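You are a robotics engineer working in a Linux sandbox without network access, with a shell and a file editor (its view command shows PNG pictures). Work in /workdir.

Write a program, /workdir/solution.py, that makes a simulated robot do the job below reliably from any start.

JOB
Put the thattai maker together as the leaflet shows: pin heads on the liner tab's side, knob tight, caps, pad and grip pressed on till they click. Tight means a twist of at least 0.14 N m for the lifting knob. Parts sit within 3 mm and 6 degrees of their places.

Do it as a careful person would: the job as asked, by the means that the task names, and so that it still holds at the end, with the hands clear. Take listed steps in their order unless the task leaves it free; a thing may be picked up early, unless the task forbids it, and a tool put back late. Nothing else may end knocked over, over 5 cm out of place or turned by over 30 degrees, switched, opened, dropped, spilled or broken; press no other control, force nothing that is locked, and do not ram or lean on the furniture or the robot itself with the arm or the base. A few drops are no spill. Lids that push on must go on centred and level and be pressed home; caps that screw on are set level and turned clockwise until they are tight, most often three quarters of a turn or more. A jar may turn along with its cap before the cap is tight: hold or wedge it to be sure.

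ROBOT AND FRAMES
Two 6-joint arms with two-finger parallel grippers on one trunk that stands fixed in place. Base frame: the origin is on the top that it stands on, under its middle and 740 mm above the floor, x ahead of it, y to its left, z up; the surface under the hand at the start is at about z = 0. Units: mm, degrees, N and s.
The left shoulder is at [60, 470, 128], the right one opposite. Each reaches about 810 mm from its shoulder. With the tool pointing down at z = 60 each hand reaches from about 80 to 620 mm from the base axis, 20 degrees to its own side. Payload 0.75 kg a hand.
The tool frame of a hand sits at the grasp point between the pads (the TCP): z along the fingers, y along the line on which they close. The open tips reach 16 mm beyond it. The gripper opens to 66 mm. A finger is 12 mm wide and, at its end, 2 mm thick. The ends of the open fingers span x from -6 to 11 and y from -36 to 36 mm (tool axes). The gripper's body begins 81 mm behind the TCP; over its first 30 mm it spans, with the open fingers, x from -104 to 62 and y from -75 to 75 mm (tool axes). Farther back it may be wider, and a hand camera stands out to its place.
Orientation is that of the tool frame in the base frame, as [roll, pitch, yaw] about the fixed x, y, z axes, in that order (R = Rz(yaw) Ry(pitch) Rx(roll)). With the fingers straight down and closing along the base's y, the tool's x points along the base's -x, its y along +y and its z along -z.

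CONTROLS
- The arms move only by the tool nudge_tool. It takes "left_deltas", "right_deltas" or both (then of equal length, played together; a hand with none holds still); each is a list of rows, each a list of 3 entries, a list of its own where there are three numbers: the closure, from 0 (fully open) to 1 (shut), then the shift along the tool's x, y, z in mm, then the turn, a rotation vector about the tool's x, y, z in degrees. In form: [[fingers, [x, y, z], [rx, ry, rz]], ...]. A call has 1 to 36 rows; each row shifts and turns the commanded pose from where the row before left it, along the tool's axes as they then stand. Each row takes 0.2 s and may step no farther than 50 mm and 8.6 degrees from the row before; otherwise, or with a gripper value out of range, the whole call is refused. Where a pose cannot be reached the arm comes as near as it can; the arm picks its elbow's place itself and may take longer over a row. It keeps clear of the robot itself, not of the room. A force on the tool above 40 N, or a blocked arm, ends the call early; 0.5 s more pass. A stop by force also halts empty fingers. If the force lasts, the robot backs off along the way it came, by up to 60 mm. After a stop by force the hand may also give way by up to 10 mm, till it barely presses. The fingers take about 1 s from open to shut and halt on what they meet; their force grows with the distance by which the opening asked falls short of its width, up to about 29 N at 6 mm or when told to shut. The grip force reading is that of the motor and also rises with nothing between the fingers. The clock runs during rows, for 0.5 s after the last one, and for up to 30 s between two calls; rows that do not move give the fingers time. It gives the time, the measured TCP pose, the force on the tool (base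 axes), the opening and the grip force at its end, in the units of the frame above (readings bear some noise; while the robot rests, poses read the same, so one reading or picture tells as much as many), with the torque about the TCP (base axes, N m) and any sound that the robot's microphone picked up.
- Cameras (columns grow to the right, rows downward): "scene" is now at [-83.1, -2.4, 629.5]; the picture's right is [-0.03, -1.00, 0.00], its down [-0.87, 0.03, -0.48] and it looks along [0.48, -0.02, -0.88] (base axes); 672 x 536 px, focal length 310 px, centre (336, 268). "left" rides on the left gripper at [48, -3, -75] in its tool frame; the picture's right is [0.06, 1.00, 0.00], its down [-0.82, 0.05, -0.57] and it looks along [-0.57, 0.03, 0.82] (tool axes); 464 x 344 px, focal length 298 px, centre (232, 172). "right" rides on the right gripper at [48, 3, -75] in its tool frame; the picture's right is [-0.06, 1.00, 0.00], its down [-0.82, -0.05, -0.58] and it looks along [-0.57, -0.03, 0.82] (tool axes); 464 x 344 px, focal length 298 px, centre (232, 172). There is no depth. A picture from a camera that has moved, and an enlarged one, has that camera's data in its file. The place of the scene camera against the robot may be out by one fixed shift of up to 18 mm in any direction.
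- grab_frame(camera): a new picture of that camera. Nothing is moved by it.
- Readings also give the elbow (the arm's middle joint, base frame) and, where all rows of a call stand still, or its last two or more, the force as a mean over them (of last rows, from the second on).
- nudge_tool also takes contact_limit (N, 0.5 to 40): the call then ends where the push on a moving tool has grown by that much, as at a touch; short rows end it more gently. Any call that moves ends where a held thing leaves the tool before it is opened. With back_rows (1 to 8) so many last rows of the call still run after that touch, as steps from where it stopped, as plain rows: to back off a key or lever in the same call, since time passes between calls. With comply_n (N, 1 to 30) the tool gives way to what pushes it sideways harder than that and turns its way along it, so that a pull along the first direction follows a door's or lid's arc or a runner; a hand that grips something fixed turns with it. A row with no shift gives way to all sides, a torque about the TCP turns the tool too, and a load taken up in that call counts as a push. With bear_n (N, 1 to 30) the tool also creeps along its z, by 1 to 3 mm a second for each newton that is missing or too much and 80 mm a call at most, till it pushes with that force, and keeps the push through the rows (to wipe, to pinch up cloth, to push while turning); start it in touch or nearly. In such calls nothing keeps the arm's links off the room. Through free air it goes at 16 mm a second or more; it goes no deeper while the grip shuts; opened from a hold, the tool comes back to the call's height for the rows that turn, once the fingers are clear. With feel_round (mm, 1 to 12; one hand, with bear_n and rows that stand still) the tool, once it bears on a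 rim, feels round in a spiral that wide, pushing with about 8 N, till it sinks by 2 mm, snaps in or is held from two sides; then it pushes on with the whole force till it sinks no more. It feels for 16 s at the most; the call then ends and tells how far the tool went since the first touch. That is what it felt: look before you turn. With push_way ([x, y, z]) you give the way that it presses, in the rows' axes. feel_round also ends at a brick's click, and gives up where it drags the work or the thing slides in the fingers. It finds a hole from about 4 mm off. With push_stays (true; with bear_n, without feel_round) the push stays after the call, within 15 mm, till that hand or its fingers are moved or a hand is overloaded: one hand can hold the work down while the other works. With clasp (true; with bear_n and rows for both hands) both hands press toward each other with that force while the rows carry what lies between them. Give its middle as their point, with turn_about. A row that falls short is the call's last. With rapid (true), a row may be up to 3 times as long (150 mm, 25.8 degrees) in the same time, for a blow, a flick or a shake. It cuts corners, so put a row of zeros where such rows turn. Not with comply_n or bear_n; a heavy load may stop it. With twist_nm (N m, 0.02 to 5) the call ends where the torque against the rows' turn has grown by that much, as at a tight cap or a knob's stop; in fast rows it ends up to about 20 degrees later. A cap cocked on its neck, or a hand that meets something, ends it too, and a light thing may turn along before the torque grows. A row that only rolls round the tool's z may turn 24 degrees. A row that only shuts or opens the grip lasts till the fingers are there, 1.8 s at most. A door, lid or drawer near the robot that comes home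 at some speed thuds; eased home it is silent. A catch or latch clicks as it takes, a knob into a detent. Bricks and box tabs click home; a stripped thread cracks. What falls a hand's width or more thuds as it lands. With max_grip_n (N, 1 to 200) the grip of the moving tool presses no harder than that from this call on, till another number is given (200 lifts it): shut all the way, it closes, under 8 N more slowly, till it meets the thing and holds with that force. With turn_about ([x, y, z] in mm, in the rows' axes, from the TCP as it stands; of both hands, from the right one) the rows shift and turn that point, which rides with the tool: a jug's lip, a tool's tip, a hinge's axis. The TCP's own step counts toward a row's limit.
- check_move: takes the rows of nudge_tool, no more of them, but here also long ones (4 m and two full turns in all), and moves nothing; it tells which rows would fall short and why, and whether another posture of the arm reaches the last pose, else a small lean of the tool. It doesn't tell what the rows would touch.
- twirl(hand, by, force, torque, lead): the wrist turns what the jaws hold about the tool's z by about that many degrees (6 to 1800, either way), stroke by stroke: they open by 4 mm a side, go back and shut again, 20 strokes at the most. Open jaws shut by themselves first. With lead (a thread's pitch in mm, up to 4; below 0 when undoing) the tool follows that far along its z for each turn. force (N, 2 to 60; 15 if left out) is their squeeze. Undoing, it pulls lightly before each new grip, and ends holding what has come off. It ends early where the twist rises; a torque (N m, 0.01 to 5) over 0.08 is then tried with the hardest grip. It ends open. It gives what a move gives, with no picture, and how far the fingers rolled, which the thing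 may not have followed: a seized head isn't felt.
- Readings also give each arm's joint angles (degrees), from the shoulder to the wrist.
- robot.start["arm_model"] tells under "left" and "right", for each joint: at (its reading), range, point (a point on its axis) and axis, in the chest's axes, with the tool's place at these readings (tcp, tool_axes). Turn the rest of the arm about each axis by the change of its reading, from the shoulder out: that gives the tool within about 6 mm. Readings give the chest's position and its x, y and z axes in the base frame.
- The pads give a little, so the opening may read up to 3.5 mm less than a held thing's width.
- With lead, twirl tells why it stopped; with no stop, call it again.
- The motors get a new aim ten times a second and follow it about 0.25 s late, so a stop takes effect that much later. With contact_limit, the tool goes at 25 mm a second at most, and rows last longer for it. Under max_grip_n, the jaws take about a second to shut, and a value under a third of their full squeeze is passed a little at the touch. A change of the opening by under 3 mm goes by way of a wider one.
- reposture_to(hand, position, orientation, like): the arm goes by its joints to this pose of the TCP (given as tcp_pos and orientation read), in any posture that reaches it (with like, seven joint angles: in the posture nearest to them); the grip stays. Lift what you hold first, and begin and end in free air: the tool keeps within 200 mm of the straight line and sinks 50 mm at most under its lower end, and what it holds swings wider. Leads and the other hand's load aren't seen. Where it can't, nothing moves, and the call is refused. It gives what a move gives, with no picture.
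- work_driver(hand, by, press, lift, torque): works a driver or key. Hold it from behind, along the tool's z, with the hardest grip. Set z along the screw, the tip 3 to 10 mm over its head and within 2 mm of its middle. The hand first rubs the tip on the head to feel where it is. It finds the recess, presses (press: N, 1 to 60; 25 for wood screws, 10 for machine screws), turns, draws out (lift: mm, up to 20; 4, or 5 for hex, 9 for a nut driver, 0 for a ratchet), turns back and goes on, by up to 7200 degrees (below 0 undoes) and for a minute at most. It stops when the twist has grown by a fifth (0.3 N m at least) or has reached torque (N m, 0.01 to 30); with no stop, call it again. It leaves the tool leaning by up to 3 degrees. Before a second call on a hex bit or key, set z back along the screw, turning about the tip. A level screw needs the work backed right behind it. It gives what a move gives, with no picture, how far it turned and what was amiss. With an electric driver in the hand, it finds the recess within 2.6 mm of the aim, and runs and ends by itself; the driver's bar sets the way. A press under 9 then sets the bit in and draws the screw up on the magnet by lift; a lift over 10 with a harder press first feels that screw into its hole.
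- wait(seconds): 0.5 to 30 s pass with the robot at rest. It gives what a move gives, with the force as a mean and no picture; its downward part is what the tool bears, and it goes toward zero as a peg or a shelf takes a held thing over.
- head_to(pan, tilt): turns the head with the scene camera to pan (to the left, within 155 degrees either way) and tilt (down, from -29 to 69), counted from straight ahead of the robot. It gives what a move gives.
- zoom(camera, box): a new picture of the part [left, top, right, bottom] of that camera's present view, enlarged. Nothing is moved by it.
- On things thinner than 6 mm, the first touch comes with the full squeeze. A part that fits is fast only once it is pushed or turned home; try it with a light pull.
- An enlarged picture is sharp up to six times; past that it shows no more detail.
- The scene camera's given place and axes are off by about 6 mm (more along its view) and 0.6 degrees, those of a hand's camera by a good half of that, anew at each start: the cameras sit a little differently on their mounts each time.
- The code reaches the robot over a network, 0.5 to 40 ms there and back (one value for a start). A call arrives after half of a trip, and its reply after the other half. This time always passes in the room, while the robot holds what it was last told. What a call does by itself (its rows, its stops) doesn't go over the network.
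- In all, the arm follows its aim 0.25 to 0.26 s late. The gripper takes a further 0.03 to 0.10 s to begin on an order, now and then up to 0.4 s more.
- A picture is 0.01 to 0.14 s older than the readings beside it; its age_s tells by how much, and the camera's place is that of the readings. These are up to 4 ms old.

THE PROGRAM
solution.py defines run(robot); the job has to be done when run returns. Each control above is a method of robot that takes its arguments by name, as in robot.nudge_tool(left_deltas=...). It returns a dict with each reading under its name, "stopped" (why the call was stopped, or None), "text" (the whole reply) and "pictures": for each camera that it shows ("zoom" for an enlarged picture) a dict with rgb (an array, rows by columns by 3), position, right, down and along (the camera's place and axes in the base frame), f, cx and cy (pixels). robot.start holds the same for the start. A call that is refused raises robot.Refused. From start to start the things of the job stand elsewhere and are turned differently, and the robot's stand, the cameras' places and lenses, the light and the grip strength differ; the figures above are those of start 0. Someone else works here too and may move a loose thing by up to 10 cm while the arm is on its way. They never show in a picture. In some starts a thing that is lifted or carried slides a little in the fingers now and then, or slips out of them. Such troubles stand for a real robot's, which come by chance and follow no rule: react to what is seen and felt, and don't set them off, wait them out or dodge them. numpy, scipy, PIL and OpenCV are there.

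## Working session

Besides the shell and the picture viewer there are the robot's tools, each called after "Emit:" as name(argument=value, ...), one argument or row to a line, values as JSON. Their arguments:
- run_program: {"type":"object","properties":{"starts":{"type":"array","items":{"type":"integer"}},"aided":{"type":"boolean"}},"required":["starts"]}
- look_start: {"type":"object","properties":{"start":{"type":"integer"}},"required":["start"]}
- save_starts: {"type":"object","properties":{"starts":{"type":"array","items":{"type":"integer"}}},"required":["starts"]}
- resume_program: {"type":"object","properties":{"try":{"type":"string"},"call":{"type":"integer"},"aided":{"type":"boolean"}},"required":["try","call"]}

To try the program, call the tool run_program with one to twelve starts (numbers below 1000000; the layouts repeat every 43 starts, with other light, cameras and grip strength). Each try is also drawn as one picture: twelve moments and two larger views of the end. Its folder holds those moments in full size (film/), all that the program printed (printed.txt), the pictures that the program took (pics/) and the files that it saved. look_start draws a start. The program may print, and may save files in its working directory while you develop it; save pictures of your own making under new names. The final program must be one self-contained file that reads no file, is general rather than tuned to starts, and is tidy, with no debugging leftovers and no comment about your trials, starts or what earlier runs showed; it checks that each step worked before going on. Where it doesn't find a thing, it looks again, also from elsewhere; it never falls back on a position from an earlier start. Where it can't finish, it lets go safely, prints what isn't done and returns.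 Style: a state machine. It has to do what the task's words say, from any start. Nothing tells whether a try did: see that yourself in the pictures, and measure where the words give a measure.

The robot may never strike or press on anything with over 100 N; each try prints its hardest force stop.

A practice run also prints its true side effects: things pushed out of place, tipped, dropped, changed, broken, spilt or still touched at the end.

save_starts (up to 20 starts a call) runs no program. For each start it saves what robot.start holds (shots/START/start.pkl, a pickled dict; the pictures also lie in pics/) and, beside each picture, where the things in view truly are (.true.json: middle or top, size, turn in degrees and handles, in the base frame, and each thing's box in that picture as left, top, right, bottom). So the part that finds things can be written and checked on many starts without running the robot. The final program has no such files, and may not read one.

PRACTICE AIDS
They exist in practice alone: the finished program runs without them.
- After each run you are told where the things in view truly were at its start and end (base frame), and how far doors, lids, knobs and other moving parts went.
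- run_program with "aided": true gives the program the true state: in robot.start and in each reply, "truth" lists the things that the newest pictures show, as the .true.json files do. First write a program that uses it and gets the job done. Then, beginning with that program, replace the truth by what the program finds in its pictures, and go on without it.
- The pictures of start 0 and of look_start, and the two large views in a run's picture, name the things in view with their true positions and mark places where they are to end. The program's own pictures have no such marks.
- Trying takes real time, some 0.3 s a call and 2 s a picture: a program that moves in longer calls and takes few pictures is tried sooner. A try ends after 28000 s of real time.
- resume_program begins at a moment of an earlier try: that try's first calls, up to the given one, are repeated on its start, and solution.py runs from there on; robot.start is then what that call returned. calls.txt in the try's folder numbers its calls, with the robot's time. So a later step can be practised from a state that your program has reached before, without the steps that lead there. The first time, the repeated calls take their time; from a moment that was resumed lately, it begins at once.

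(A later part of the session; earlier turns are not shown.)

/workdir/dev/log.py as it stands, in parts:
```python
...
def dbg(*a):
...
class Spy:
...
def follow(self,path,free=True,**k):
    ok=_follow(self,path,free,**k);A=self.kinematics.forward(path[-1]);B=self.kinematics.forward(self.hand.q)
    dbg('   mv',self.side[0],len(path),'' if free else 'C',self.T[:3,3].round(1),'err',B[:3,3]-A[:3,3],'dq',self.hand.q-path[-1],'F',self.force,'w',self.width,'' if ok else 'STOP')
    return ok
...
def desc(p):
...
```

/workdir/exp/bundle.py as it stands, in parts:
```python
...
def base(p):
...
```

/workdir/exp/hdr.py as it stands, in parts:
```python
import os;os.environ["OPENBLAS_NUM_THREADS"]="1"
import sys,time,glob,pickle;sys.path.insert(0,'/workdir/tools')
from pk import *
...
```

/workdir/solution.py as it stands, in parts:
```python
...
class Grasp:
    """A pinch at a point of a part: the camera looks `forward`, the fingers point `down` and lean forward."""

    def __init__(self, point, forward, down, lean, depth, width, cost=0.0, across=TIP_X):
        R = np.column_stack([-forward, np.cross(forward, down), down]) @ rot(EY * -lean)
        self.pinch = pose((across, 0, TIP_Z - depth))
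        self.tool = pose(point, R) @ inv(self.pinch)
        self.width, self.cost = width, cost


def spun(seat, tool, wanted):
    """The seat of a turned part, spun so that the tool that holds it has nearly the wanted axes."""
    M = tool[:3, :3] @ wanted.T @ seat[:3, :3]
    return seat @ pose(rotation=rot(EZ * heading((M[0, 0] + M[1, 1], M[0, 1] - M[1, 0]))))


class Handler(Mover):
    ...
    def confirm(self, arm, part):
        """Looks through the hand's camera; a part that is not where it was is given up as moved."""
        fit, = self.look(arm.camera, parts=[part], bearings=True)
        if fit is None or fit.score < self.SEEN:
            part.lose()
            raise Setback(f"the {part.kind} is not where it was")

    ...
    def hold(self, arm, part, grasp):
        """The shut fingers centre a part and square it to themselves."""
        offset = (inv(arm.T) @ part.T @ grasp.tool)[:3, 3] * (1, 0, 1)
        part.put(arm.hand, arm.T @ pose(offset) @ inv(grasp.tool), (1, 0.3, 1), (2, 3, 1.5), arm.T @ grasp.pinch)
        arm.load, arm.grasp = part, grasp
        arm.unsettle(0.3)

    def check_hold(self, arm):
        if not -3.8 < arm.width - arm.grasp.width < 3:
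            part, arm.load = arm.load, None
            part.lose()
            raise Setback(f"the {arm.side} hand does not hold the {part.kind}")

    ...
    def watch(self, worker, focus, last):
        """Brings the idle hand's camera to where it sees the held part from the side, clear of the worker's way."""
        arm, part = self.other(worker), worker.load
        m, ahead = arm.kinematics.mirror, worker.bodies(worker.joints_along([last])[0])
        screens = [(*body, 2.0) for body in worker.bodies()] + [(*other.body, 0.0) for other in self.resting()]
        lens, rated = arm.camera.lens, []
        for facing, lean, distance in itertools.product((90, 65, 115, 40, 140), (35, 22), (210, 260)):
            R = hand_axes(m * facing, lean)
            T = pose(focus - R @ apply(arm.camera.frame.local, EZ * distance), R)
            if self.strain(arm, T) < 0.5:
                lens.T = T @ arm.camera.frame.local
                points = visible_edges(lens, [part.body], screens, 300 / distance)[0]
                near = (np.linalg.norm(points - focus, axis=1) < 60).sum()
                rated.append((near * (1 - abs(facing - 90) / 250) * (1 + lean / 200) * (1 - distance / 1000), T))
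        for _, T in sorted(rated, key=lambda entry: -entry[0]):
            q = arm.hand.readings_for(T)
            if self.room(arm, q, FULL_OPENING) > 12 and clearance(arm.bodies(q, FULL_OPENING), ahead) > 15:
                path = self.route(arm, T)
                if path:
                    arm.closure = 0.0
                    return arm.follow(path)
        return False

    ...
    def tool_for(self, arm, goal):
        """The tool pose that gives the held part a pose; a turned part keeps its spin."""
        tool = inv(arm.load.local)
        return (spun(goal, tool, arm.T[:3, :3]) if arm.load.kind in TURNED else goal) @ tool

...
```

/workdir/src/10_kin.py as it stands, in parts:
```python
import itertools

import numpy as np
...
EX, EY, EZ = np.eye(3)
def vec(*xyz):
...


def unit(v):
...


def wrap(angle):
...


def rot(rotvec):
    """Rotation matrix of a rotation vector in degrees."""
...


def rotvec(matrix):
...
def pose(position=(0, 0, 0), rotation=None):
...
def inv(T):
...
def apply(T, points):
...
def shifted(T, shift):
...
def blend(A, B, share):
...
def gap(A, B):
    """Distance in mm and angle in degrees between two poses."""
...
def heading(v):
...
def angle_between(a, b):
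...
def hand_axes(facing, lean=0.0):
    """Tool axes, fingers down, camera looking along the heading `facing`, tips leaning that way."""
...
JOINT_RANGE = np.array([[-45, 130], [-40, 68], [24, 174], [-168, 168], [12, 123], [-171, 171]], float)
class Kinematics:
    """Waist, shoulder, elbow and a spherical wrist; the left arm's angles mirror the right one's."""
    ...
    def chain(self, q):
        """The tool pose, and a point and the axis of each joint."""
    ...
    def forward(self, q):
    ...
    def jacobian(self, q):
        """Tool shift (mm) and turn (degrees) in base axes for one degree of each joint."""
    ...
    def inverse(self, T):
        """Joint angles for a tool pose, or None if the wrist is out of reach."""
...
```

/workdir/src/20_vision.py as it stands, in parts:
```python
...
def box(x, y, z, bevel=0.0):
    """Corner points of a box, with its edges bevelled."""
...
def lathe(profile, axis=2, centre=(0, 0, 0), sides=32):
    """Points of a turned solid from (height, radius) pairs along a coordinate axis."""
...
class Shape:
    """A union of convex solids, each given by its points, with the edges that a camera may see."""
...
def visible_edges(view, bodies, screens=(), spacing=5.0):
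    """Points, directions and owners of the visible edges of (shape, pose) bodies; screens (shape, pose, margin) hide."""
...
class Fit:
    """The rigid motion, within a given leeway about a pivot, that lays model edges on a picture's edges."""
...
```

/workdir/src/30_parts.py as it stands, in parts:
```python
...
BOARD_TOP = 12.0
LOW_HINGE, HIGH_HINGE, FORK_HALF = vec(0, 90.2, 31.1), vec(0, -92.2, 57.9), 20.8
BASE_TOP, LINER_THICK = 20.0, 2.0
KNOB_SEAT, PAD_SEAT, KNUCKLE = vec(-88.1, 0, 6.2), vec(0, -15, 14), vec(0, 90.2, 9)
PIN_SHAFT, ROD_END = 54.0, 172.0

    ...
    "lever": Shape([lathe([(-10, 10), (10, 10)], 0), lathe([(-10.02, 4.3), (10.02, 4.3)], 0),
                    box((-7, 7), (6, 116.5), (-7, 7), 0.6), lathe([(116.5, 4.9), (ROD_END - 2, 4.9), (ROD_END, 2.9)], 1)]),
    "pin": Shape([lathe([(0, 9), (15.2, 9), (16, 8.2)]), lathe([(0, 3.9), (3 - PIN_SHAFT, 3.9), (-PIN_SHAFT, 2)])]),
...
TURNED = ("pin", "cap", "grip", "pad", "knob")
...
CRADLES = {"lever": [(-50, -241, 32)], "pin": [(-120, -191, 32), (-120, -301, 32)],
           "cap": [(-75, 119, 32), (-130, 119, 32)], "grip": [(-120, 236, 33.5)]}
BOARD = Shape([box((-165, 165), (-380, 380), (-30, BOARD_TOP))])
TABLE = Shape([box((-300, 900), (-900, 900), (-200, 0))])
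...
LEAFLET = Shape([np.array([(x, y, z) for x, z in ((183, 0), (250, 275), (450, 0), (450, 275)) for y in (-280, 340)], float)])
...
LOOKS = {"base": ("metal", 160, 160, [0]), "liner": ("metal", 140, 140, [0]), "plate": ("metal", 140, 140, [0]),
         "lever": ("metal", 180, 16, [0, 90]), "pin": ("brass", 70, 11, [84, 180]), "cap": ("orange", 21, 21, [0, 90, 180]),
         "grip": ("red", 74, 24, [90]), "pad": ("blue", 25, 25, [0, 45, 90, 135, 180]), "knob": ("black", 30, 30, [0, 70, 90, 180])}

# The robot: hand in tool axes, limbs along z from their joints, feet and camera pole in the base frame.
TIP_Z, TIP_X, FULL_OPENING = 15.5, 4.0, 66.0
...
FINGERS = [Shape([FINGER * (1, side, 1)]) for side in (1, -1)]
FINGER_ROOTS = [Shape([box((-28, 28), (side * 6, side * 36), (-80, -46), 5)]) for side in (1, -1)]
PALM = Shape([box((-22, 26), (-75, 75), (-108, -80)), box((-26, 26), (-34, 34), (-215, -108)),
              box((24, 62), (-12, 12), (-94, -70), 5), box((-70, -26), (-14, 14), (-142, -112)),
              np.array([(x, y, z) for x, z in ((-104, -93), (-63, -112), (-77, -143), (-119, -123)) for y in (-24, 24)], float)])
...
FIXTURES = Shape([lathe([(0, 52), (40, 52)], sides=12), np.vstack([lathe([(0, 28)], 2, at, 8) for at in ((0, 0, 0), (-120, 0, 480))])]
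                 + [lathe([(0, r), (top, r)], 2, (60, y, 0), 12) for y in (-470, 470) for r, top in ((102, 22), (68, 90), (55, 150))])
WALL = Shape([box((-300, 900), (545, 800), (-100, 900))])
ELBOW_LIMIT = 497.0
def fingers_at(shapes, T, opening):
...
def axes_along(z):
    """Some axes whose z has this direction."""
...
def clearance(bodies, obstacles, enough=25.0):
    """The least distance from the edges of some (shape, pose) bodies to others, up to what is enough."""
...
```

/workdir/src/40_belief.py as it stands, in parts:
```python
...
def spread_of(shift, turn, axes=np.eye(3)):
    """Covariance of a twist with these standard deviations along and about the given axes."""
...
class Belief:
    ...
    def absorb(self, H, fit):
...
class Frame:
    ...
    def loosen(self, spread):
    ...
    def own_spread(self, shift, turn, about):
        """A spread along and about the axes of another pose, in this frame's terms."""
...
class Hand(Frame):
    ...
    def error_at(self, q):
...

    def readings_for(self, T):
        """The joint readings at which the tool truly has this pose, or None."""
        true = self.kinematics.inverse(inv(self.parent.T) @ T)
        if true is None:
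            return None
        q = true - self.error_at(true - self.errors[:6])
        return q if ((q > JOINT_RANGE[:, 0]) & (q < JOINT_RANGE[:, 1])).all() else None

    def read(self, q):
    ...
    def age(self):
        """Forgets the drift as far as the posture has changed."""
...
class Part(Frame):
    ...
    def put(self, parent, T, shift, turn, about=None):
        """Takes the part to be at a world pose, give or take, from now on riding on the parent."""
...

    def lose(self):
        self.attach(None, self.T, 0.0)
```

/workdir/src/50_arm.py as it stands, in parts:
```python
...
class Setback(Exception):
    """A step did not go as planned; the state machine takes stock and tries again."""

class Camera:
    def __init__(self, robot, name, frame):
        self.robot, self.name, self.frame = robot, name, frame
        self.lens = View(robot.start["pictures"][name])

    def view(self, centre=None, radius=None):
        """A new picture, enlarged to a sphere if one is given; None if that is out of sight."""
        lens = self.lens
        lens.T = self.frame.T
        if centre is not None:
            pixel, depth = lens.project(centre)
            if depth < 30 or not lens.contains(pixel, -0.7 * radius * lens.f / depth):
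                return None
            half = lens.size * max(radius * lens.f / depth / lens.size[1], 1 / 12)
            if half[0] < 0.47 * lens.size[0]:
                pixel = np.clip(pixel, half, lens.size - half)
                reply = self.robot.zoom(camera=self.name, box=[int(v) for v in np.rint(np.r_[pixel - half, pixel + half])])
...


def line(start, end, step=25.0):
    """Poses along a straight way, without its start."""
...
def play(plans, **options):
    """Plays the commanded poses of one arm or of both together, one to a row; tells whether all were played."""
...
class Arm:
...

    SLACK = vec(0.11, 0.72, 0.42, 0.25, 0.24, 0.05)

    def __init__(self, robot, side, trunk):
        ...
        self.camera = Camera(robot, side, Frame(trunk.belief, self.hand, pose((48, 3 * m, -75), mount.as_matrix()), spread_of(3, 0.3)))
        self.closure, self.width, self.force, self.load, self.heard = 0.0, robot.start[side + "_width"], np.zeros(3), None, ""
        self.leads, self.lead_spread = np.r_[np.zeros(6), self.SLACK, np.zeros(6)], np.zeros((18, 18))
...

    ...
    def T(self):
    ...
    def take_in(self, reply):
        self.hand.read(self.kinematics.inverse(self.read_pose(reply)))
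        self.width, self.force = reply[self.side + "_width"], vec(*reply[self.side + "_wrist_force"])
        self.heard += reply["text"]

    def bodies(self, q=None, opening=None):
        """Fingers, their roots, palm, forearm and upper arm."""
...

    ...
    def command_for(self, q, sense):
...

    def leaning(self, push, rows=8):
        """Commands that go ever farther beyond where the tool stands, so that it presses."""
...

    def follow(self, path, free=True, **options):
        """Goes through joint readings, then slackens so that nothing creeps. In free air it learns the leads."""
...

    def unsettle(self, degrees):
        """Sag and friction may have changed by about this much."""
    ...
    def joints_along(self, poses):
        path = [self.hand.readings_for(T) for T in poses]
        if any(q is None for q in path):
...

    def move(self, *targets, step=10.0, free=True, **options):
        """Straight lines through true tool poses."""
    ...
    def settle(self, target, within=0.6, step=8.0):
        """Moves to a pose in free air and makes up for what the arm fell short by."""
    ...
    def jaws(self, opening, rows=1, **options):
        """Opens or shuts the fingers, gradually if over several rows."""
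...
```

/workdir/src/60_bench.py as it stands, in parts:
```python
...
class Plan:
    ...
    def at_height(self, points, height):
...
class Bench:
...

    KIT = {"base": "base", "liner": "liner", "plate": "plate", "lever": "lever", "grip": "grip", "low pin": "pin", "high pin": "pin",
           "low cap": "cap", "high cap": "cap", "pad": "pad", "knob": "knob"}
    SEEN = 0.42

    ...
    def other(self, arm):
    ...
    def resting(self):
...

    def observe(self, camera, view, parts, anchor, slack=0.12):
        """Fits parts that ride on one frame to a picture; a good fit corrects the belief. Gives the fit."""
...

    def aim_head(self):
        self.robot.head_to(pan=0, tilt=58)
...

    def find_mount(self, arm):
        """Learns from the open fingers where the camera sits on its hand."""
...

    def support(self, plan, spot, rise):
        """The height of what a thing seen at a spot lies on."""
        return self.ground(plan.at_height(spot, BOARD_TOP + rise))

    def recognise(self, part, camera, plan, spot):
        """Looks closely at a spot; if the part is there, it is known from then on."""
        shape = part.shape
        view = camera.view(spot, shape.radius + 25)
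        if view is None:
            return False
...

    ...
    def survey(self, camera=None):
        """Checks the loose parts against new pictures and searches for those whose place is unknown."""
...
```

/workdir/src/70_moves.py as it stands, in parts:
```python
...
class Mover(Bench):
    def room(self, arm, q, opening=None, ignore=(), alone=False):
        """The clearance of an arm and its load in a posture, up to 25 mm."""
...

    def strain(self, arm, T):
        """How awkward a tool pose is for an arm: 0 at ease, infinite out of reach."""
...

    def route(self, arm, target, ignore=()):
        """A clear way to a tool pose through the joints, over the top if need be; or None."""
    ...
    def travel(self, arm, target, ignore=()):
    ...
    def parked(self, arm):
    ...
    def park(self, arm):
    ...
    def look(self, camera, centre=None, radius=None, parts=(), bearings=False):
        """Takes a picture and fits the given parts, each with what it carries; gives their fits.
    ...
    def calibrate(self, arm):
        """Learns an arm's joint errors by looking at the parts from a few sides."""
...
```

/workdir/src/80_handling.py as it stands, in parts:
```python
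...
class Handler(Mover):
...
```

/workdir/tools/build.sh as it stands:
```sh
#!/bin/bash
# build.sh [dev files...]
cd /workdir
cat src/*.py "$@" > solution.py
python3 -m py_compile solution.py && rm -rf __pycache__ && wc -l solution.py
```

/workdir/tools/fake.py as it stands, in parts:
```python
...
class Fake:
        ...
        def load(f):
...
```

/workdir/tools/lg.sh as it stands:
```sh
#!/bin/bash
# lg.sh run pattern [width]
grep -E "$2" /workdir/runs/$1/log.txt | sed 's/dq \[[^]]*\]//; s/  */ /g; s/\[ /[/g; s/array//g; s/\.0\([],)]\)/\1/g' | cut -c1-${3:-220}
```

View /workdir/pics/m.png

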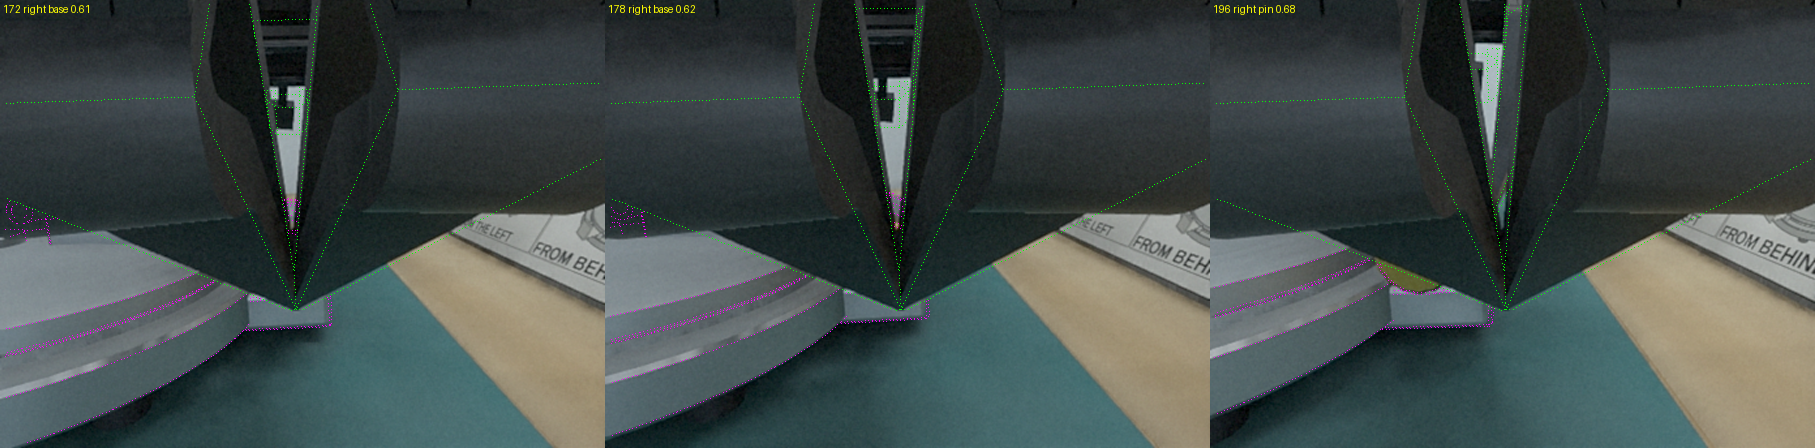

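```bash
cd /workdir && cat > dev/t7.py <<'EOF'
def run(robot):
    robot=Spy(robot);J=Handler(robot);rng=np.random.default_rng(1);D=[]
    for a in J.arms: J.park(a)
    for a in J.arms:
        m=a.kinematics.mirror
        J.travel(a,pose((330,-m*150,200),hand_axes(m*70,20)))
        q0=a.hand.q.copy()
        for k in range(30):
            c=a.kinematics.forward(q0+rng.normal(size=6)*np.array([1,1.5,1.5,2,2,2]));s=inv(a.command)@c
            try: r=robot.nudge_tool(**{a.side+'_deltas':[[0,s[:3,3].tolist(),rotvec(s).tolist()]]+[[0,[0,0,0],[0,0,0]]]*3})
            except robot.Refused: continue
            a.command=c;r=robot.wait(seconds=.5);a.take_in(r)
            D.append((a.side,a.hand.q,a.kinematics.inverse(c),r[a.side+'_wrist_force'],r[a.side+'_moment']))
        J.park(a)
    for side in('left','right'):
        K=Kinematics(side);lag=np.array([d[2]-d[1] for d in D if d[0]==side]);tau=[]
        for d in D:
            if d[0]==side:
                Jc=K.jacobian(d[1]);tau.append(np.degrees(Jc[:3]).T@np.array(d[3])/1000+Jc[3:].T@np.array(d[4]))
        tau=np.array(tau)
        for j in range(6):
            p=np.polyfit(lag[:,j],tau[:,j],1);dbg('K',side,j,p.round(3),'sd lag',lag[:,j].std().round(3),'res',(tau[:,j]-np.polyval(p,lag[:,j])).std().round(3))
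EOF
tools/build.sh dev/log.py dev/t7.py
```

```text
1354 solution.py
```

Emit:
run_program(
  starts=[27],
  aided=true,
)

```text
start 27: the program ran to its end; ended at 171 s after 125 calls; force stops 0; side effects: none; picture: runs/019_start27/film.png
truly, at the start (base frame, mm): hinged base middle [310.0, -42.0, 47.0], turned -90.0 degrees; liner disc middle [370.0, -307.0, 24.0], turned -90.0 degrees; top plate middle [362.0, 214.0, 23.0], turned -90.0 degrees; lever arm middle [240.0, -282.0, 32.0], turned 180.0 degrees; hinge pin middle [170.0, -232.0, 32.0], turned 89.0 degrees; hinge pin middle [170.0, -342.0, 32.0], turned 89.0 degrees; pressure pad middle [364.0, 90.0, 19.0], turned -112.0 degrees; lifting knob middle [83.0, 228.0, 14.0], turned -90.0 degrees; hand grip middle [172.0, 195.0, 34.0], turned -90.0 degrees; pin cap middle [217.0, 78.0, 32.0], turned -90.0 degrees; pin cap middle [162.0, 78.0, 32.0], turned -90.0 degrees; teal parts board middle [291.0, -41.0, 16.0], turned -90.0 degrees; thattai maker leaflet middle [603.0, 65.0, 133.0], turned -85.0 degrees
truly, at the end (base frame, mm): hinged base middle [310.0, -42.0, 47.0], turned -90.0 degrees; liner disc middle [370.0, -307.0, 24.0], turned -90.0 degrees; top plate middle [362.0, 214.0, 23.0], turned -90.0 degrees; lever arm middle [240.0, -282.0, 32.0], turned 180.0 degrees; hinge pin middle [170.0, -232.0, 32.0], turned 89.0 degrees; hinge pin middle [170.0, -342.0, 32.0], turned 89.0 degrees; pressure pad middle [364.0, 90.0, 19.0], turned -112.0 degrees; lifting knob middle [83.0, 228.0, 14.0], turned -90.0 degrees; hand grip middle [172.0, 195.0, 34.0], turned -90.0 degrees; pin cap middle [217.0, 78.0, 32.0], turned -90.0 degrees; pin cap middle [162.0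, 78.0, 32.0], turned -90.0 degrees; checked cloth middle [599.0, -399.0, 16.0], its own corners [[633.0, -364.0, 1.0], [575.0, -300.0, 3.0], [542.0, -469.0, 7.0], [697.0, -483.0, 1.0]], 29% lying open
```

```bash
cd /workdir && tools/lg.sh 019_start27 ' K '
```

```text
[125 171s] K left 0 [-0.59 0.06] sd lag 0.182 res 0.254
[125 171s] K left 1 [-0.87 0.16] sd lag 0.506 res 0.754
[125 171s] K left 2 [-3.08 0.34] sd lag 0.424 res 0.891
[125 171s] K left 3 [0.07 -0.02] sd lag 0.173 res 0.123
[125 171s] K left 4 [0.9 0.17] sd lag 0.266 res 0.841
[125 171s] K left 5 [-0.04 -0. ] sd lag 0.261 res 0.031
[125 171s] K right 0 [-0.15 -0.05] sd lag 0.159 res 0.23
[125 171s] K right 1 [-0.35 0.13] sd lag 0.471 res 0.558
[125 171s] K right 2 [-3.63 -1.15] sd lag 0.318 res 1.167
[125 171s] K right 3 [-0.23 -0.07] sd lag 0.223 res 0.129
[125 171s] K right 4 [-1.81 -0.12] sd lag 0.316 res 0.91
[125 171s] K right 5 [-0.01 -0.01] sd lag 0.204 res 0.036
```

```bash
cd /workdir && cp -r src exp/src_s2 && python3 - <<'EOF'
import re
def sub(path, old, new, count=1):
    s=open(path).read()
    assert old in s, (path, old[:60])
    open(path,'w').write(s.replace(old,new,count))
def between(path, a, b, new):
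    s=open(path).read()
    i=s.index(a); j=s.index(b,i) if b else len(s)
    open(path,'w').write(s[:i]+new+s[j:])
open('tools/ed.py','w').write('''def sub(path, old, new, count=1):
    s=open(path).read()
    assert old in s, (path, old[:60])
    open(path,'w').write(s.replace(old,new,count))
def between(path, a, b, new):
    s=open(path).read()
    i=s.index(a); j=s.index(b,i) if b else len(s)
    open(path,'w').write(s[:i]+new+s[j:])
KIN,VIS,PAR,BEL,ARM,BEN,MOV,HAN,STA,JOB=['/workdir/src/'+n+'.py' for n in '10_kin 20_vision 30_parts 40_belief 50_arm 60_bench 70_moves 80_handling 85_staging 90_job'.split()]
''')
sub('src/10_kin.py','import itertools\n','import copy\nimport itertools\nimport re\n')
# parts
P='src/30_parts.py'
sub(P,'PIN_SHAFT, ROD_END = 54.0, 172.0','PIN_SHAFT, ROD_START, ROD_END = 54.0, 116.5, 172.0')
sub(P,'box((-7, 7), (6, 116.5), (-7, 7), 0.6), lathe([(116.5, 4.9),','box((-7, 7), (6, ROD_START), (-7, 7), 0.6), lathe([(ROD_START, 4.9),')
sub(P,'# The robot: hand in tool axes','''STANDS = Shape([box(x + vec(-12, 12), y + vec(-0.4, 0.4) * LOOKS[kind][1], (BOARD_TOP, z))
                for kind, cradles in CRADLES.items() for x, y, z in cradles])

# The robot: hand in tool axes''')
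# belief
B='src/40_belief.py'
sub(B,'def readings_for(self, T):','def readings_for(self, T, beyond=0.0):')
sub(B,'((q > JOINT_RANGE[:, 0]) & (q < JOINT_RANGE[:, 1]))','((q > JOINT_RANGE[:, 0] - beyond) & (q < JOINT_RANGE[:, 1] + beyond))')
sub(B,'''    def lose(self):''','''    def doubt(self):
        """How far the part may have slipped in the fingers or been pushed, if it is not seen where it was."""
        if isinstance(self.parent, Hand):
            return self.own_spread((4, 0.4, 4), (2, 12, 2), self.parent.T @ pose(EZ * 10))
        if isinstance(self.parent, Part):
            return self.own_spread(3, 4, pose(self.middle))
        return self.own_spread((8, 8, 0.3), (0.3, 0.3, 6), pose(self.middle))

    def lose(self):''')
# arm
A='src/50_arm.py'
sub(A,'class Camera:','''class Link:
    """The robot's controls, with an ear on every reply."""

    def __init__(self, robot):
        self.robot, self.start, self.sounds = robot, robot.start, []

    def __getattr__(self, control):
        def call(**arguments):
            try:
                reply = getattr(self.robot, control)(**arguments)
            except self.robot.Refused as refusal:
                raise Setback(f"{control} was refused ({refusal})")
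            self.sounds += re.findall(r"[a-z]+", " ".join(re.findall(r"heard: (.*)", reply["text"])))
            return reply
        return call


class Camera:''')
sub(A,'''    SLACK = vec(0.11, 0.72, 0.42, 0.25, 0.24, 0.05)
''','''    SLACK = vec(0.11, 0.72, 0.42, 0.25, 0.24, 0.05)  # degrees
    STIFFNESS = vec(0.75, 4.2, 3.9, 1.3, 0.65, 0.15)  # N m per degree
''')
sub(A,'''self.closure, self.width, self.force, self.load, self.heard = 0.0, robot.start[side + "_width"], np.zeros(3), None, ""''',
 '''self.closure, self.width, self.torque, self.load, self.grasp = 0.0, robot.start[side + "_width"], 0.0, None, None''')
between(A,'        self.width, self.force = reply','    def bodies','''        self.width, self.torque = reply[self.side + "_width"], -self.T[:3, 2] @ reply[self.side + "_moment"]

''')
between(A,'    def leaning','    def follow','''    def leaning(self, force, advancing=False):
        """Commands under which the tool, where it stands, comes to push with a force."""
        J = self.kinematics.jacobian(self.hand.q + self.hand.error_at(self.hand.q))
        bend = np.degrees(J[:3]).T @ force / 1000 / self.STIFFNESS
        sense = np.clip(np.linalg.solve(J, np.r_[unit(force), 0, 0, 0]) / 0.05, -1, 1) * advancing
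        goal = self.command_for(self.hand.q + bend, sense)
        return [blend(self.command, goal, share) for share in (0.2, 0.4, 0.6, 0.8, 1, 1, 1)]

    def roll(self, degrees, step, **options):
        """Turns the last joint alone, by so many degrees a row."""
        angles = np.linspace(0, degrees, int(np.ceil(abs(degrees) / step)) + 1)[1:]
        return play({self: [self.command @ pose(rotation=rot(EZ * angle)) for angle in angles]}, **options)

''')
sub(A,'path = [self.hand.readings_for(T) for T in poses]','path = [self.hand.readings_for(T, 3.0) for T in poses]')
# bench
N='src/60_bench.py'
between(N,'    def observe','    def aim_head','''    def match(self, camera, view, parts, anchor, slack):
        """Fits parts that ride on one frame to a picture, within what the belief allows."""
        bodies, screens = [part.body for part in parts], self.screens(camera, parts)
        view.T = camera.frame.T
        points = visible_edges(view, bodies, screens, 8.0)[0]
        if len(points) < 6:
            return None, None
        pivot, extent = points.mean(0), 2 * points.std(0).max() + 2
        sight = pivot - view.T[:3, 3]
        H, spread = self.belief.between(anchor, camera.frame, pivot)
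        blur = spread_of((slack, slack, slack + 0.25 * np.linalg.norm(sight) / extent), np.degrees(2 * slack / extent), axes_along(sight))
        return H, Fit(view, bodies, pivot, np.linalg.cholesky(spread + blur), screens)

    def observe(self, camera, view, parts, anchor, slack=0.12):
        """Corrects the belief by a good fit; a part that fits badly is also sought farther off. Gives the fit."""
        for arm in self.arms:
            arm.hand.age()
        H, fit = self.match(camera, view, parts, anchor, slack)
        if fit and anchor is not self.world and fit.count > 25 and (fit.score < self.SURE or np.linalg.norm(fit.amounts) > 4):
            doubt = anchor.doubt()
            anchor.loosen(doubt)
            wider = self.match(camera, view, parts, anchor, slack)[1]
            if wider.score > self.SEEN + 0.1 and wider.merit > fit.merit + 0.1:
                fit = wider
            else:
                anchor.loosen(-doubt)
        if fit and fit.score > self.SEEN:
            self.belief.absorb(H, fit)
        return fit

''')
sub(N,'SEEN = 0.42','SEEN, SURE = 0.42, 0.6')
between(N,'    def support','    def recognise','''    def support(self, plan, spot, rise):
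        """The height of what a thing seen at a spot lies on."""
        ground = self.ground(plan.at_height(spot, BOARD_TOP + rise))
        heights = np.arange(50, ground, -0.5)
        feet = np.array([plan.at_height(spot, height + rise) - EZ * rise for height in heights])
        discs = [part for part in self.resting() if LOOKS[part.kind][3] == [0]]
        return max([ground] + [h for part in discs for h in heights[part.shape.distance(apply(inv(part.T), feet)) < 0.3]])

''')
# moves
M='src/70_moves.py'
between(M,'    def room','    def strain','''    def floor(self):
        return [(TABLE, np.eye(4))] + ([] if self.board is None else [(BOARD, self.board)])

    def obstacles(self, ignore=()):
        things = [part.body for part in self.resting() if part not in ignore] + [(s, self.trunk.T) for s in (FIXTURES, WALL)]
        return things + ([] if self.board is None else [(LEAFLET, self.board)])

    def room(self, arm, q, opening=None, ignore=()):
        """The clearance of an arm and its load in a posture, up to 25 mm."""
        T, joints = arm.hand.chain(q)
        if joints[2, 1] > ELBOW_LIMIT:
            return -1.0
        bodies = arm.bodies(q, opening)
        hand = bodies[:5] + ([(arm.load.shape, T @ arm.load.local)] if arm.load and arm.load not in ignore else [])
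        return min(clearance(hand, self.obstacles(ignore) + self.floor()), clearance(hand + bodies[5:], self.other(arm).bodies()))

    def crowding(self, T, opening, ignore):
        """How hemmed in a hand is at a tool pose: 0 with room to spare, infinite where it does not fit."""
        fingers, body = fingers_at(FINGERS, T, opening), fingers_at(FINGER_ROOTS, T, opening) + [(PALM, T)]
        if clearance(fingers, self.floor()) < -0.5:
            return np.inf
        things = self.obstacles(ignore)
        ease = min(clearance(fingers, things, 4.0) / 4, (clearance(body, things + self.floor(), 20.0) - 4) / 16)
        return 1 - ease if ease > 0 else np.inf

''')
EOF
cat > src/80_handling.py <<'EOF'


# ---------------------------------------------------------------- picking up and letting go

class Grasp:
    """A pinch at a point of a part: the camera looks `forward`, the fingers point `down` and lean forward."""

    def __init__(self, point, forward, down, lean, depth, width, cost=0.0, across=TIP_X):
        R = np.column_stack([-forward, np.cross(forward, down), down]) @ rot(EY * -lean)
        self.pinch = pose((across, 0, TIP_Z - depth))
        self.tool = pose(point, R) @ inv(self.pinch)
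        self.width, self.gape, self.cost = width, width + 14, cost

    def moved(self, T):
        grasp = copy.copy(self)
        grasp.tool = T @ self.tool
        return grasp


# Turned parts: where along their axis they are pinched, and how wide they are there.
WAISTS = {"pin": (10, 18), "cap": (10, 18), "grip": (40, 22), "pad": (7.5, 22), "knob": (21, 28)}


def waist_grasp(kind, lean, depth, cost=0.0, across=TIP_X):
    """Lean 0 is square to the axis and looks toward the end that goes first; lean 90 is straight from behind."""
    height, width = WAISTS[kind]
    return Grasp(EZ * height, -EZ, EX, lean, depth, width, cost, across)


# The grasps with which each kind can be fitted, and those with which it can be laid down anew.
GRASPS = {
    "base": [Grasp(point, EY * sense, -EZ, lean, 6, 2 * FORK_HALF, cost + abs(lean) / 100)
             for point, cost in ((HIGH_HINGE - EZ * 4, 0), (LOW_HINGE - EZ * 2, 0.2)) for sense in (1, -1) for lean in (0, 20, -20)],
    "liner": [Grasp((98, 0, 12), EY * sense, -EZ, lean, 7.5, 4, abs(lean) / 60) for sense in (1, -1) for lean in (0, 15, -15, 30)],
    "plate": [Grasp((0, 15, 16), EY * sense, -EZ, lean * sense, 4, 9.5, abs(lean - 20) / 100 + 0.4 * (1 - sense))
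              for sense in (1, -1) for lean in (20, 30, 10, 0, -15)],
    "lever": [Grasp((0, 60, 0), -EY * sense, -EZ, lean, 4.5, 14, abs(lean) / 60 + 0.3 * (1 - sense))
              for sense in (1, -1) for lean in (0, 15, -15, -25)],
    "pin": [waist_grasp("pin", lean, 6, abs(lean - 25) / 80) for lean in (25, 35, 12, 0, -12)],
    "cap": [waist_grasp("cap", lean, 6, abs(lean - 38) / 40) for lean in (38, 45, 30, 22)],
    "grip": [waist_grasp("grip", lean, 7, abs(lean) / 60) for lean in (0, 12, -12, -22)],
    "pad": [waist_grasp("pad", 90 + tilt, 4, abs(tilt) / 60) for tilt in (0, 12, -12, 24, -24)],
    "knob": [waist_grasp("knob", 90, 7, across=0)],
}
ANY_GRASPS = dict(GRASPS, **{kind: [waist_grasp(kind, lean, 3.5) for lean in np.arange(-180, 180, 7.5)] for kind in TURNED})
LIFT = EZ * 45


def likenesses(kind, T):
    """The poses in which a part looks the same as in this one."""
    if kind not in TURNED:
        return [T]
    return [pose(T[:3, 3], axes_along(T[:3, 2]) @ rot(EZ * spin)) for spin in range(0, 360, 15)]


def spun(seat, tool, wanted):
    """The seat of a turned part, spun so that the tool that holds it has nearly the wanted axes."""
    M = tool[:3, :3] @ wanted.T @ seat[:3, :3]
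    return seat @ pose(rotation=rot(EZ * heading((M[0, 0] + M[1, 1], M[0, 1] - M[1, 0]))))


def cheapest(options):
    """The (cost, ...) option of least cost; None if all are infinite."""
    return min((option for option in options if option[0] < np.inf), key=lambda option: option[0], default=None)


class Handler(Mover):
    def easiest(self, arm, part, grasp, T, leave=LIFT):
        """Cost and pose of that likeness of a part's pose at which a hand comes and leaves most easily."""
        rated = []
        for U in likenesses(part.kind, T):
            tool = U @ grasp.tool
            if tool[2, 2] < -0.5:
                rated.append((self.strain(arm, tool) + self.strain(arm, shifted(tool, leave)) + 1.5 * tool[2, 1] ** 2, U))
        best, family = (np.inf, None), self.family(part)
        for cost, U in sorted(rated, key=lambda entry: entry[0]):
            for share in (0.0, 0.5, 1.0):
                if cost < best[0]:
                    cost += 0.5 * self.crowding(shifted(U @ grasp.tool, leave * share), grasp.gape, family)
            if cost < best[0]:
                best = cost, U
        return best

    def holds(self, part, grasps, leave=LIFT):
        """The (cost, arm, grasp) with which a part can be taken as it lies."""
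        for arm, grasp in itertools.product(self.arms, grasps):
            cost, U = self.easiest(arm, part, grasp, part.T, leave)
            if U is not None:
                yield cost + grasp.cost, arm, grasp.moved(inv(part.T) @ U)

    def confirm(self, arm, part):
        """Looks through the hand's camera; a part that is not where it was is given up as moved."""
        fit, = self.look(arm.camera, parts=[part], bearings=True)
        if part.shape.radius < 50:
            fit = self.look(arm.camera, part.middle, part.shape.radius + 22, [part])[0] or fit
        if fit is None or fit.score < self.SEEN:
            part.lose()
            raise Setback(f"the {part.kind} is not where it was")

    def pinch(self, arm, part, grasp, leave=LIFT):
        """Comes down on a part by sight and shuts the fingers on it."""
        if arm.closure > 0:
            arm.jaws(FULL_OPENING)
        self.travel(arm, shifted(part.T @ grasp.tool, leave))
        part.loosen(part.own_spread((0.7, 0.7, 0.2), (0, 0, 0.5), pose(part.middle)))
        self.confirm(arm, part)
        arm.closure = 1 - grasp.gape / FULL_OPENING
        arm.settle(shifted(part.T @ grasp.tool, leave / 2), 2.5)
        self.confirm(arm, part)
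        arm.settle(shifted(part.T @ grasp.tool, unit(leave) * 4), 1.5, 5.0)
        arm.move(part.T @ grasp.tool, step=2.0, free=False)
        arm.jaws(0)
        arm.grasp = grasp

    def pick(self, arm, part, grasp, leave=LIFT):
        """The shut fingers centre a part and square it to themselves."""
        self.pinch(arm, part, grasp, leave)
        offset = (inv(arm.T) @ part.T @ grasp.tool)[:3, 3] * (1, 0, 1)
        part.put(arm.hand, arm.T @ pose(offset) @ inv(grasp.tool), (1, 0.3, 1), (2, 3, 1.5), arm.T @ grasp.pinch)
        arm.load = part
        arm.unsettle(0.3)
        self.check_hold(arm)

    def lift(self, arm):
        arm.move(shifted(arm.T, LIFT), step=6.0)
        self.check_hold(arm)

    def check_hold(self, arm):
        part = arm.load
        if part and not max(1.2, arm.grasp.width - 3.8) < arm.width < arm.grasp.width + 3:
            arm.load = None
            part.lose()
            raise Setback(f"the {arm.side} hand does not hold the {part.kind}")

    def jostle(self, arm, share=1.0):
        """The held part may have given a little in the fingers."""
        arm.load.loosen(arm.load.own_spread((1.5, 0.2, 1.5), (2, 4, 1), arm.T @ arm.grasp.pinch) * share ** 2)

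    def let_go(self, arm, parent, push=-EZ):
        """Eases off to a light push, so that nothing springs, and opens the fingers."""
        play({arm: arm.leaning(push)})
        if arm.load:
            arm.load.put(parent, arm.load.T, 1.0, 1.5)
            arm.load = None
        arm.jaws(arm.width + 6)
        arm.jaws(max(arm.grasp.gape, arm.width))
        arm.unsettle(0.3)

    def tool_for(self, arm, goal):
        """The tool pose that gives the held part a pose; a turned part keeps its spin."""
        tool = inv(arm.load.local)
        return (spun(goal, tool, arm.T[:3, :3]) if arm.load.kind in TURNED else goal) @ tool

    def watch(self, worker, focus, last):
        """Brings the idle hand's camera to where it sees the held part from the side, clear of the worker's way."""
        arm, part = self.other(worker), worker.load
        m, ahead = arm.kinematics.mirror, worker.bodies(worker.joints_along([last])[0])
        screens = [(*body, 2.0) for body in worker.bodies()] + [(*other.body, 0.0) for other in self.resting()]
        lens, rated = arm.camera.lens, []
        for facing, lean, distance in itertools.product((90, 65, 115, 40, 140), (35, 22), (210, 260)):
            R = hand_axes(m * facing, lean)
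            T = pose(focus - R @ apply(arm.camera.frame.local, EZ * distance), R)
            if self.strain(arm, T) < 0.5:
                lens.T = T @ arm.camera.frame.local
                points = visible_edges(lens, [part.body], screens, 300 / distance)[0]
                near = (np.linalg.norm(points - focus, axis=1) < 60).sum()
                rated.append((near * (1 - abs(facing - 90) / 250) * (1 + lean / 200) * (1 - distance / 1000), T))
        for _, T in sorted(rated, key=lambda entry: -entry[0]):
            q = arm.hand.readings_for(T)
            if self.room(arm, q, FULL_OPENING) > 12 and clearance(arm.bodies(q, FULL_OPENING), ahead + worker.bodies()) > 22:
                arm.jaws(FULL_OPENING)
                path = self.route(arm, T)
                if path:
                    return arm.follow(path)
        return False
EOF
cat > src/85_staging.py <<'EOF'


# ---------------------------------------------------------------- laying things out

class Stager(Handler):
    """Lays parts down anew and slides the base to where both arms reach all round it."""

    BASE_YAW, BASE_SITE, SITE_PLAY = -90.0, vec(275, 15, 0), vec(50, 65)

    def free_spots(self, part, avoid=()):
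        """A few places on the board with room for a part and for the fingers."""
        taken = self.obstacles([part]) + [(STANDS, self.board)] + list(avoid)
        needed = LOOKS[part.kind][1] / 2
        spots = apply(self.board, [(x, y, BOARD_TOP) for x in range(-120, 121, 20) for y in range(-340, 341, 20) if abs(x) < 160 - needed])
        points = np.vstack([apply(T, shape.skeleton) for shape, T in taken])
        points = points[points[:, 2] < 120]
        free = np.linalg.norm(spots[:, None, :2] - points[:, :2], axis=2).min(1) - needed
        for shape, T in taken:
            free[shape.distance(apply(inv(T), spots)) < 12] = 0
        merit = np.minimum(free, 55) - 0.1 * np.abs(np.abs(spots[:, 1]) - 150) - 0.1 * np.abs(spots[:, 0] - 300)
        chosen = []
        for k in np.argsort(-merit):
            if len(chosen) < 8 and free[k] > 18 and all(np.linalg.norm(spots[k] - spot) > 70 for _, spot in chosen):
                chosen.append((max(0, 1 - free[k] / 50), spots[k]))
        return chosen

    def layouts(self, part, tilt, avoid=()):
        """The (cost, pose) in which a part may be laid down at a tilt."""
        for cost, spot in self.free_spots(part, avoid):
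            for yaw in [0] if part.kind in TURNED and tilt % 180 == 0 else range(0, 360, 45):
                R = rot(EZ * yaw) @ rot(EY * tilt)
                yield cost, pose(spot - R @ part.shape.middle * (1, 1, 0) - EZ * (part.shape.points @ R[2]).min(), R)

    def best_layout(self, part, holds, layouts):
        """The cheapest (cost, arm, grasp, pose) that joins one of the holds with one of the layouts, or None."""
        best = (np.inf,)
        for (before, arm, grasp), (after, T) in sorted(itertools.product(holds, layouts), key=lambda pair: pair[0][0] + pair[1][0]):
            if before + after < best[0]:
                cost, U = self.easiest(arm, part, grasp, T)
                best = cheapest([best, (before + cost + after, arm, grasp, U)]) or best
        return cheapest([best])

    def lay_down(self, arm, T):
        part = arm.load
        self.travel(arm, shifted(T @ arm.grasp.tool, LIFT * 0.7))
        self.check_hold(arm)
        self.jostle(arm)
        self.look(arm.camera, bearings=True)
        for camera in (arm.camera, self.head):
            self.look(camera, part.middle, part.shape.radius + 22, [part])
        arm.settle(shifted(self.tool_for(arm, T), EZ * 8), 2.0, 5.0)
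        arm.move(shifted(self.tool_for(arm, T), -EZ * 0.7), step=1.5, free=False)
        self.let_go(arm, self.world)
        arm.move(shifted(arm.T, LIFT), step=6.0)
        self.confirm(arm, part)

    def relay(self, part, layouts):
        """Moves a loose part to the best of some layouts; tells whether any could be reached."""
        choice = self.best_layout(part, list(self.holds(part, ANY_GRASPS[part.kind])), layouts)
        if choice:
            _, arm, grasp, T = choice
            self.pick(arm, part, grasp)
            self.lift(arm)
            self.lay_down(arm, T)
        return bool(choice)

    def put_aside(self, arm):
        """Lays down what a hand holds, in whatever way it can."""
        part = arm.load
        for tilt in LOOKS[part.kind][3]:
            choice = self.best_layout(part, [(0.0, arm, arm.grasp)], list(self.layouts(part, tilt)))
            if choice:
                return self.lay_down(arm, choice[3])
        raise Setback(f"there is no place to lay the {part.kind} down")

    def site_cost(self, T):
        """Below 1 where the arms reach round the base and the grip has room before the leaflet."""
        off = np.abs(apply(inv(self.trunk.T), T[:3, 3]) - self.BASE_SITE)[:2] / self.SITE_PLAY
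        return max(*off, abs(wrap(heading(T[:3, 0]) - self.BASE_YAW)) / 12, (apply(inv(self.board), T[:3, 3])[0] + 20) / 55)

    def base_way(self, site, turn):
        """Poses of the base as it slides to a site and then turns there."""
        T = self.base.T
        slide = line(T, shifted(T, (site - T[:3, 3]) * (1, 1, 0)), 8.0)
        angles = np.linspace(0, turn, int(abs(turn) / 4) + 2)[1:]
        return slide + [pose(slide[-1][:3, 3], rot(EZ * angle) @ T[:3, :3]) for angle in angles]

    def best_site(self, turn):
        fixed = [part.body for part in self.resting() if part.parent is self.world and part.kind not in ("base", "pad", "knob")]
        fixed += [(STANDS, self.board), (FIXTURES, self.trunk.T)]
        sites = apply(self.board, [(x, y, BOARD_TOP) for x in range(-60, 31, 10) for y in range(-60, 61, 10)])
        best = (np.inf, None)
        for cost, k in sorted((self.site_cost(pose(site, rot(EZ * self.BASE_YAW))), k) for k, site in enumerate(sites)):
            if cost < best[0]:
                swept = [(self.base.shape, T) for T in self.base_way(sites[k], turn)[::-4]]
                best = cheapest([best, (cost + 1 - clearance(swept, fixed) / 25, sites[k])])
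        return best[1]

    def best_stroke(self, site, turn):
        """The (cost, arm, grasp, way) that takes the base farthest toward its site in one hold, or None."""
        strokes, family = [], self.family(self.base)
        ways = [self.base_way(site, angle) for angle in (turn, turn - np.sign(turn) * 360) if abs(angle) < 230]
        for (cost, arm, grasp), way in itertools.product(self.holds(self.base, GRASPS["base"]), ways):
            costs = []
            for T in way:
                tool = T @ grasp.tool
                costs.append(self.strain(arm, tool) + self.strain(arm, shifted(tool, LIFT)) + self.crowding(tool, grasp.gape, family))
                if costs[-1] > max(1.2, costs[0]) or costs[-1] == np.inf:
                    costs.pop()
                    break
            if len(costs) >= min(3, len(way)):
                left_over = len(way) - len(costs)
                strokes.append((cost + max(costs) + 0.15 * left_over + 2 * bool(left_over), arm, grasp, way[:len(costs)]))
        return cheapest(strokes)

    def slide_base(self):
        """One stroke; a small part in its way is first laid aside."""
        turn = wrap(self.BASE_YAW - heading(self.base.T[:3, 0]))
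        stroke = self.best_stroke(self.best_site(turn), turn)
        if stroke is None:
            raise Setback("no hand can take hold of the base")
        _, arm, grasp, way = stroke
        swept = [(self.base.shape, T) for T in way[::-2]]
        for part in (self.parts["pad"], self.parts["knob"]):
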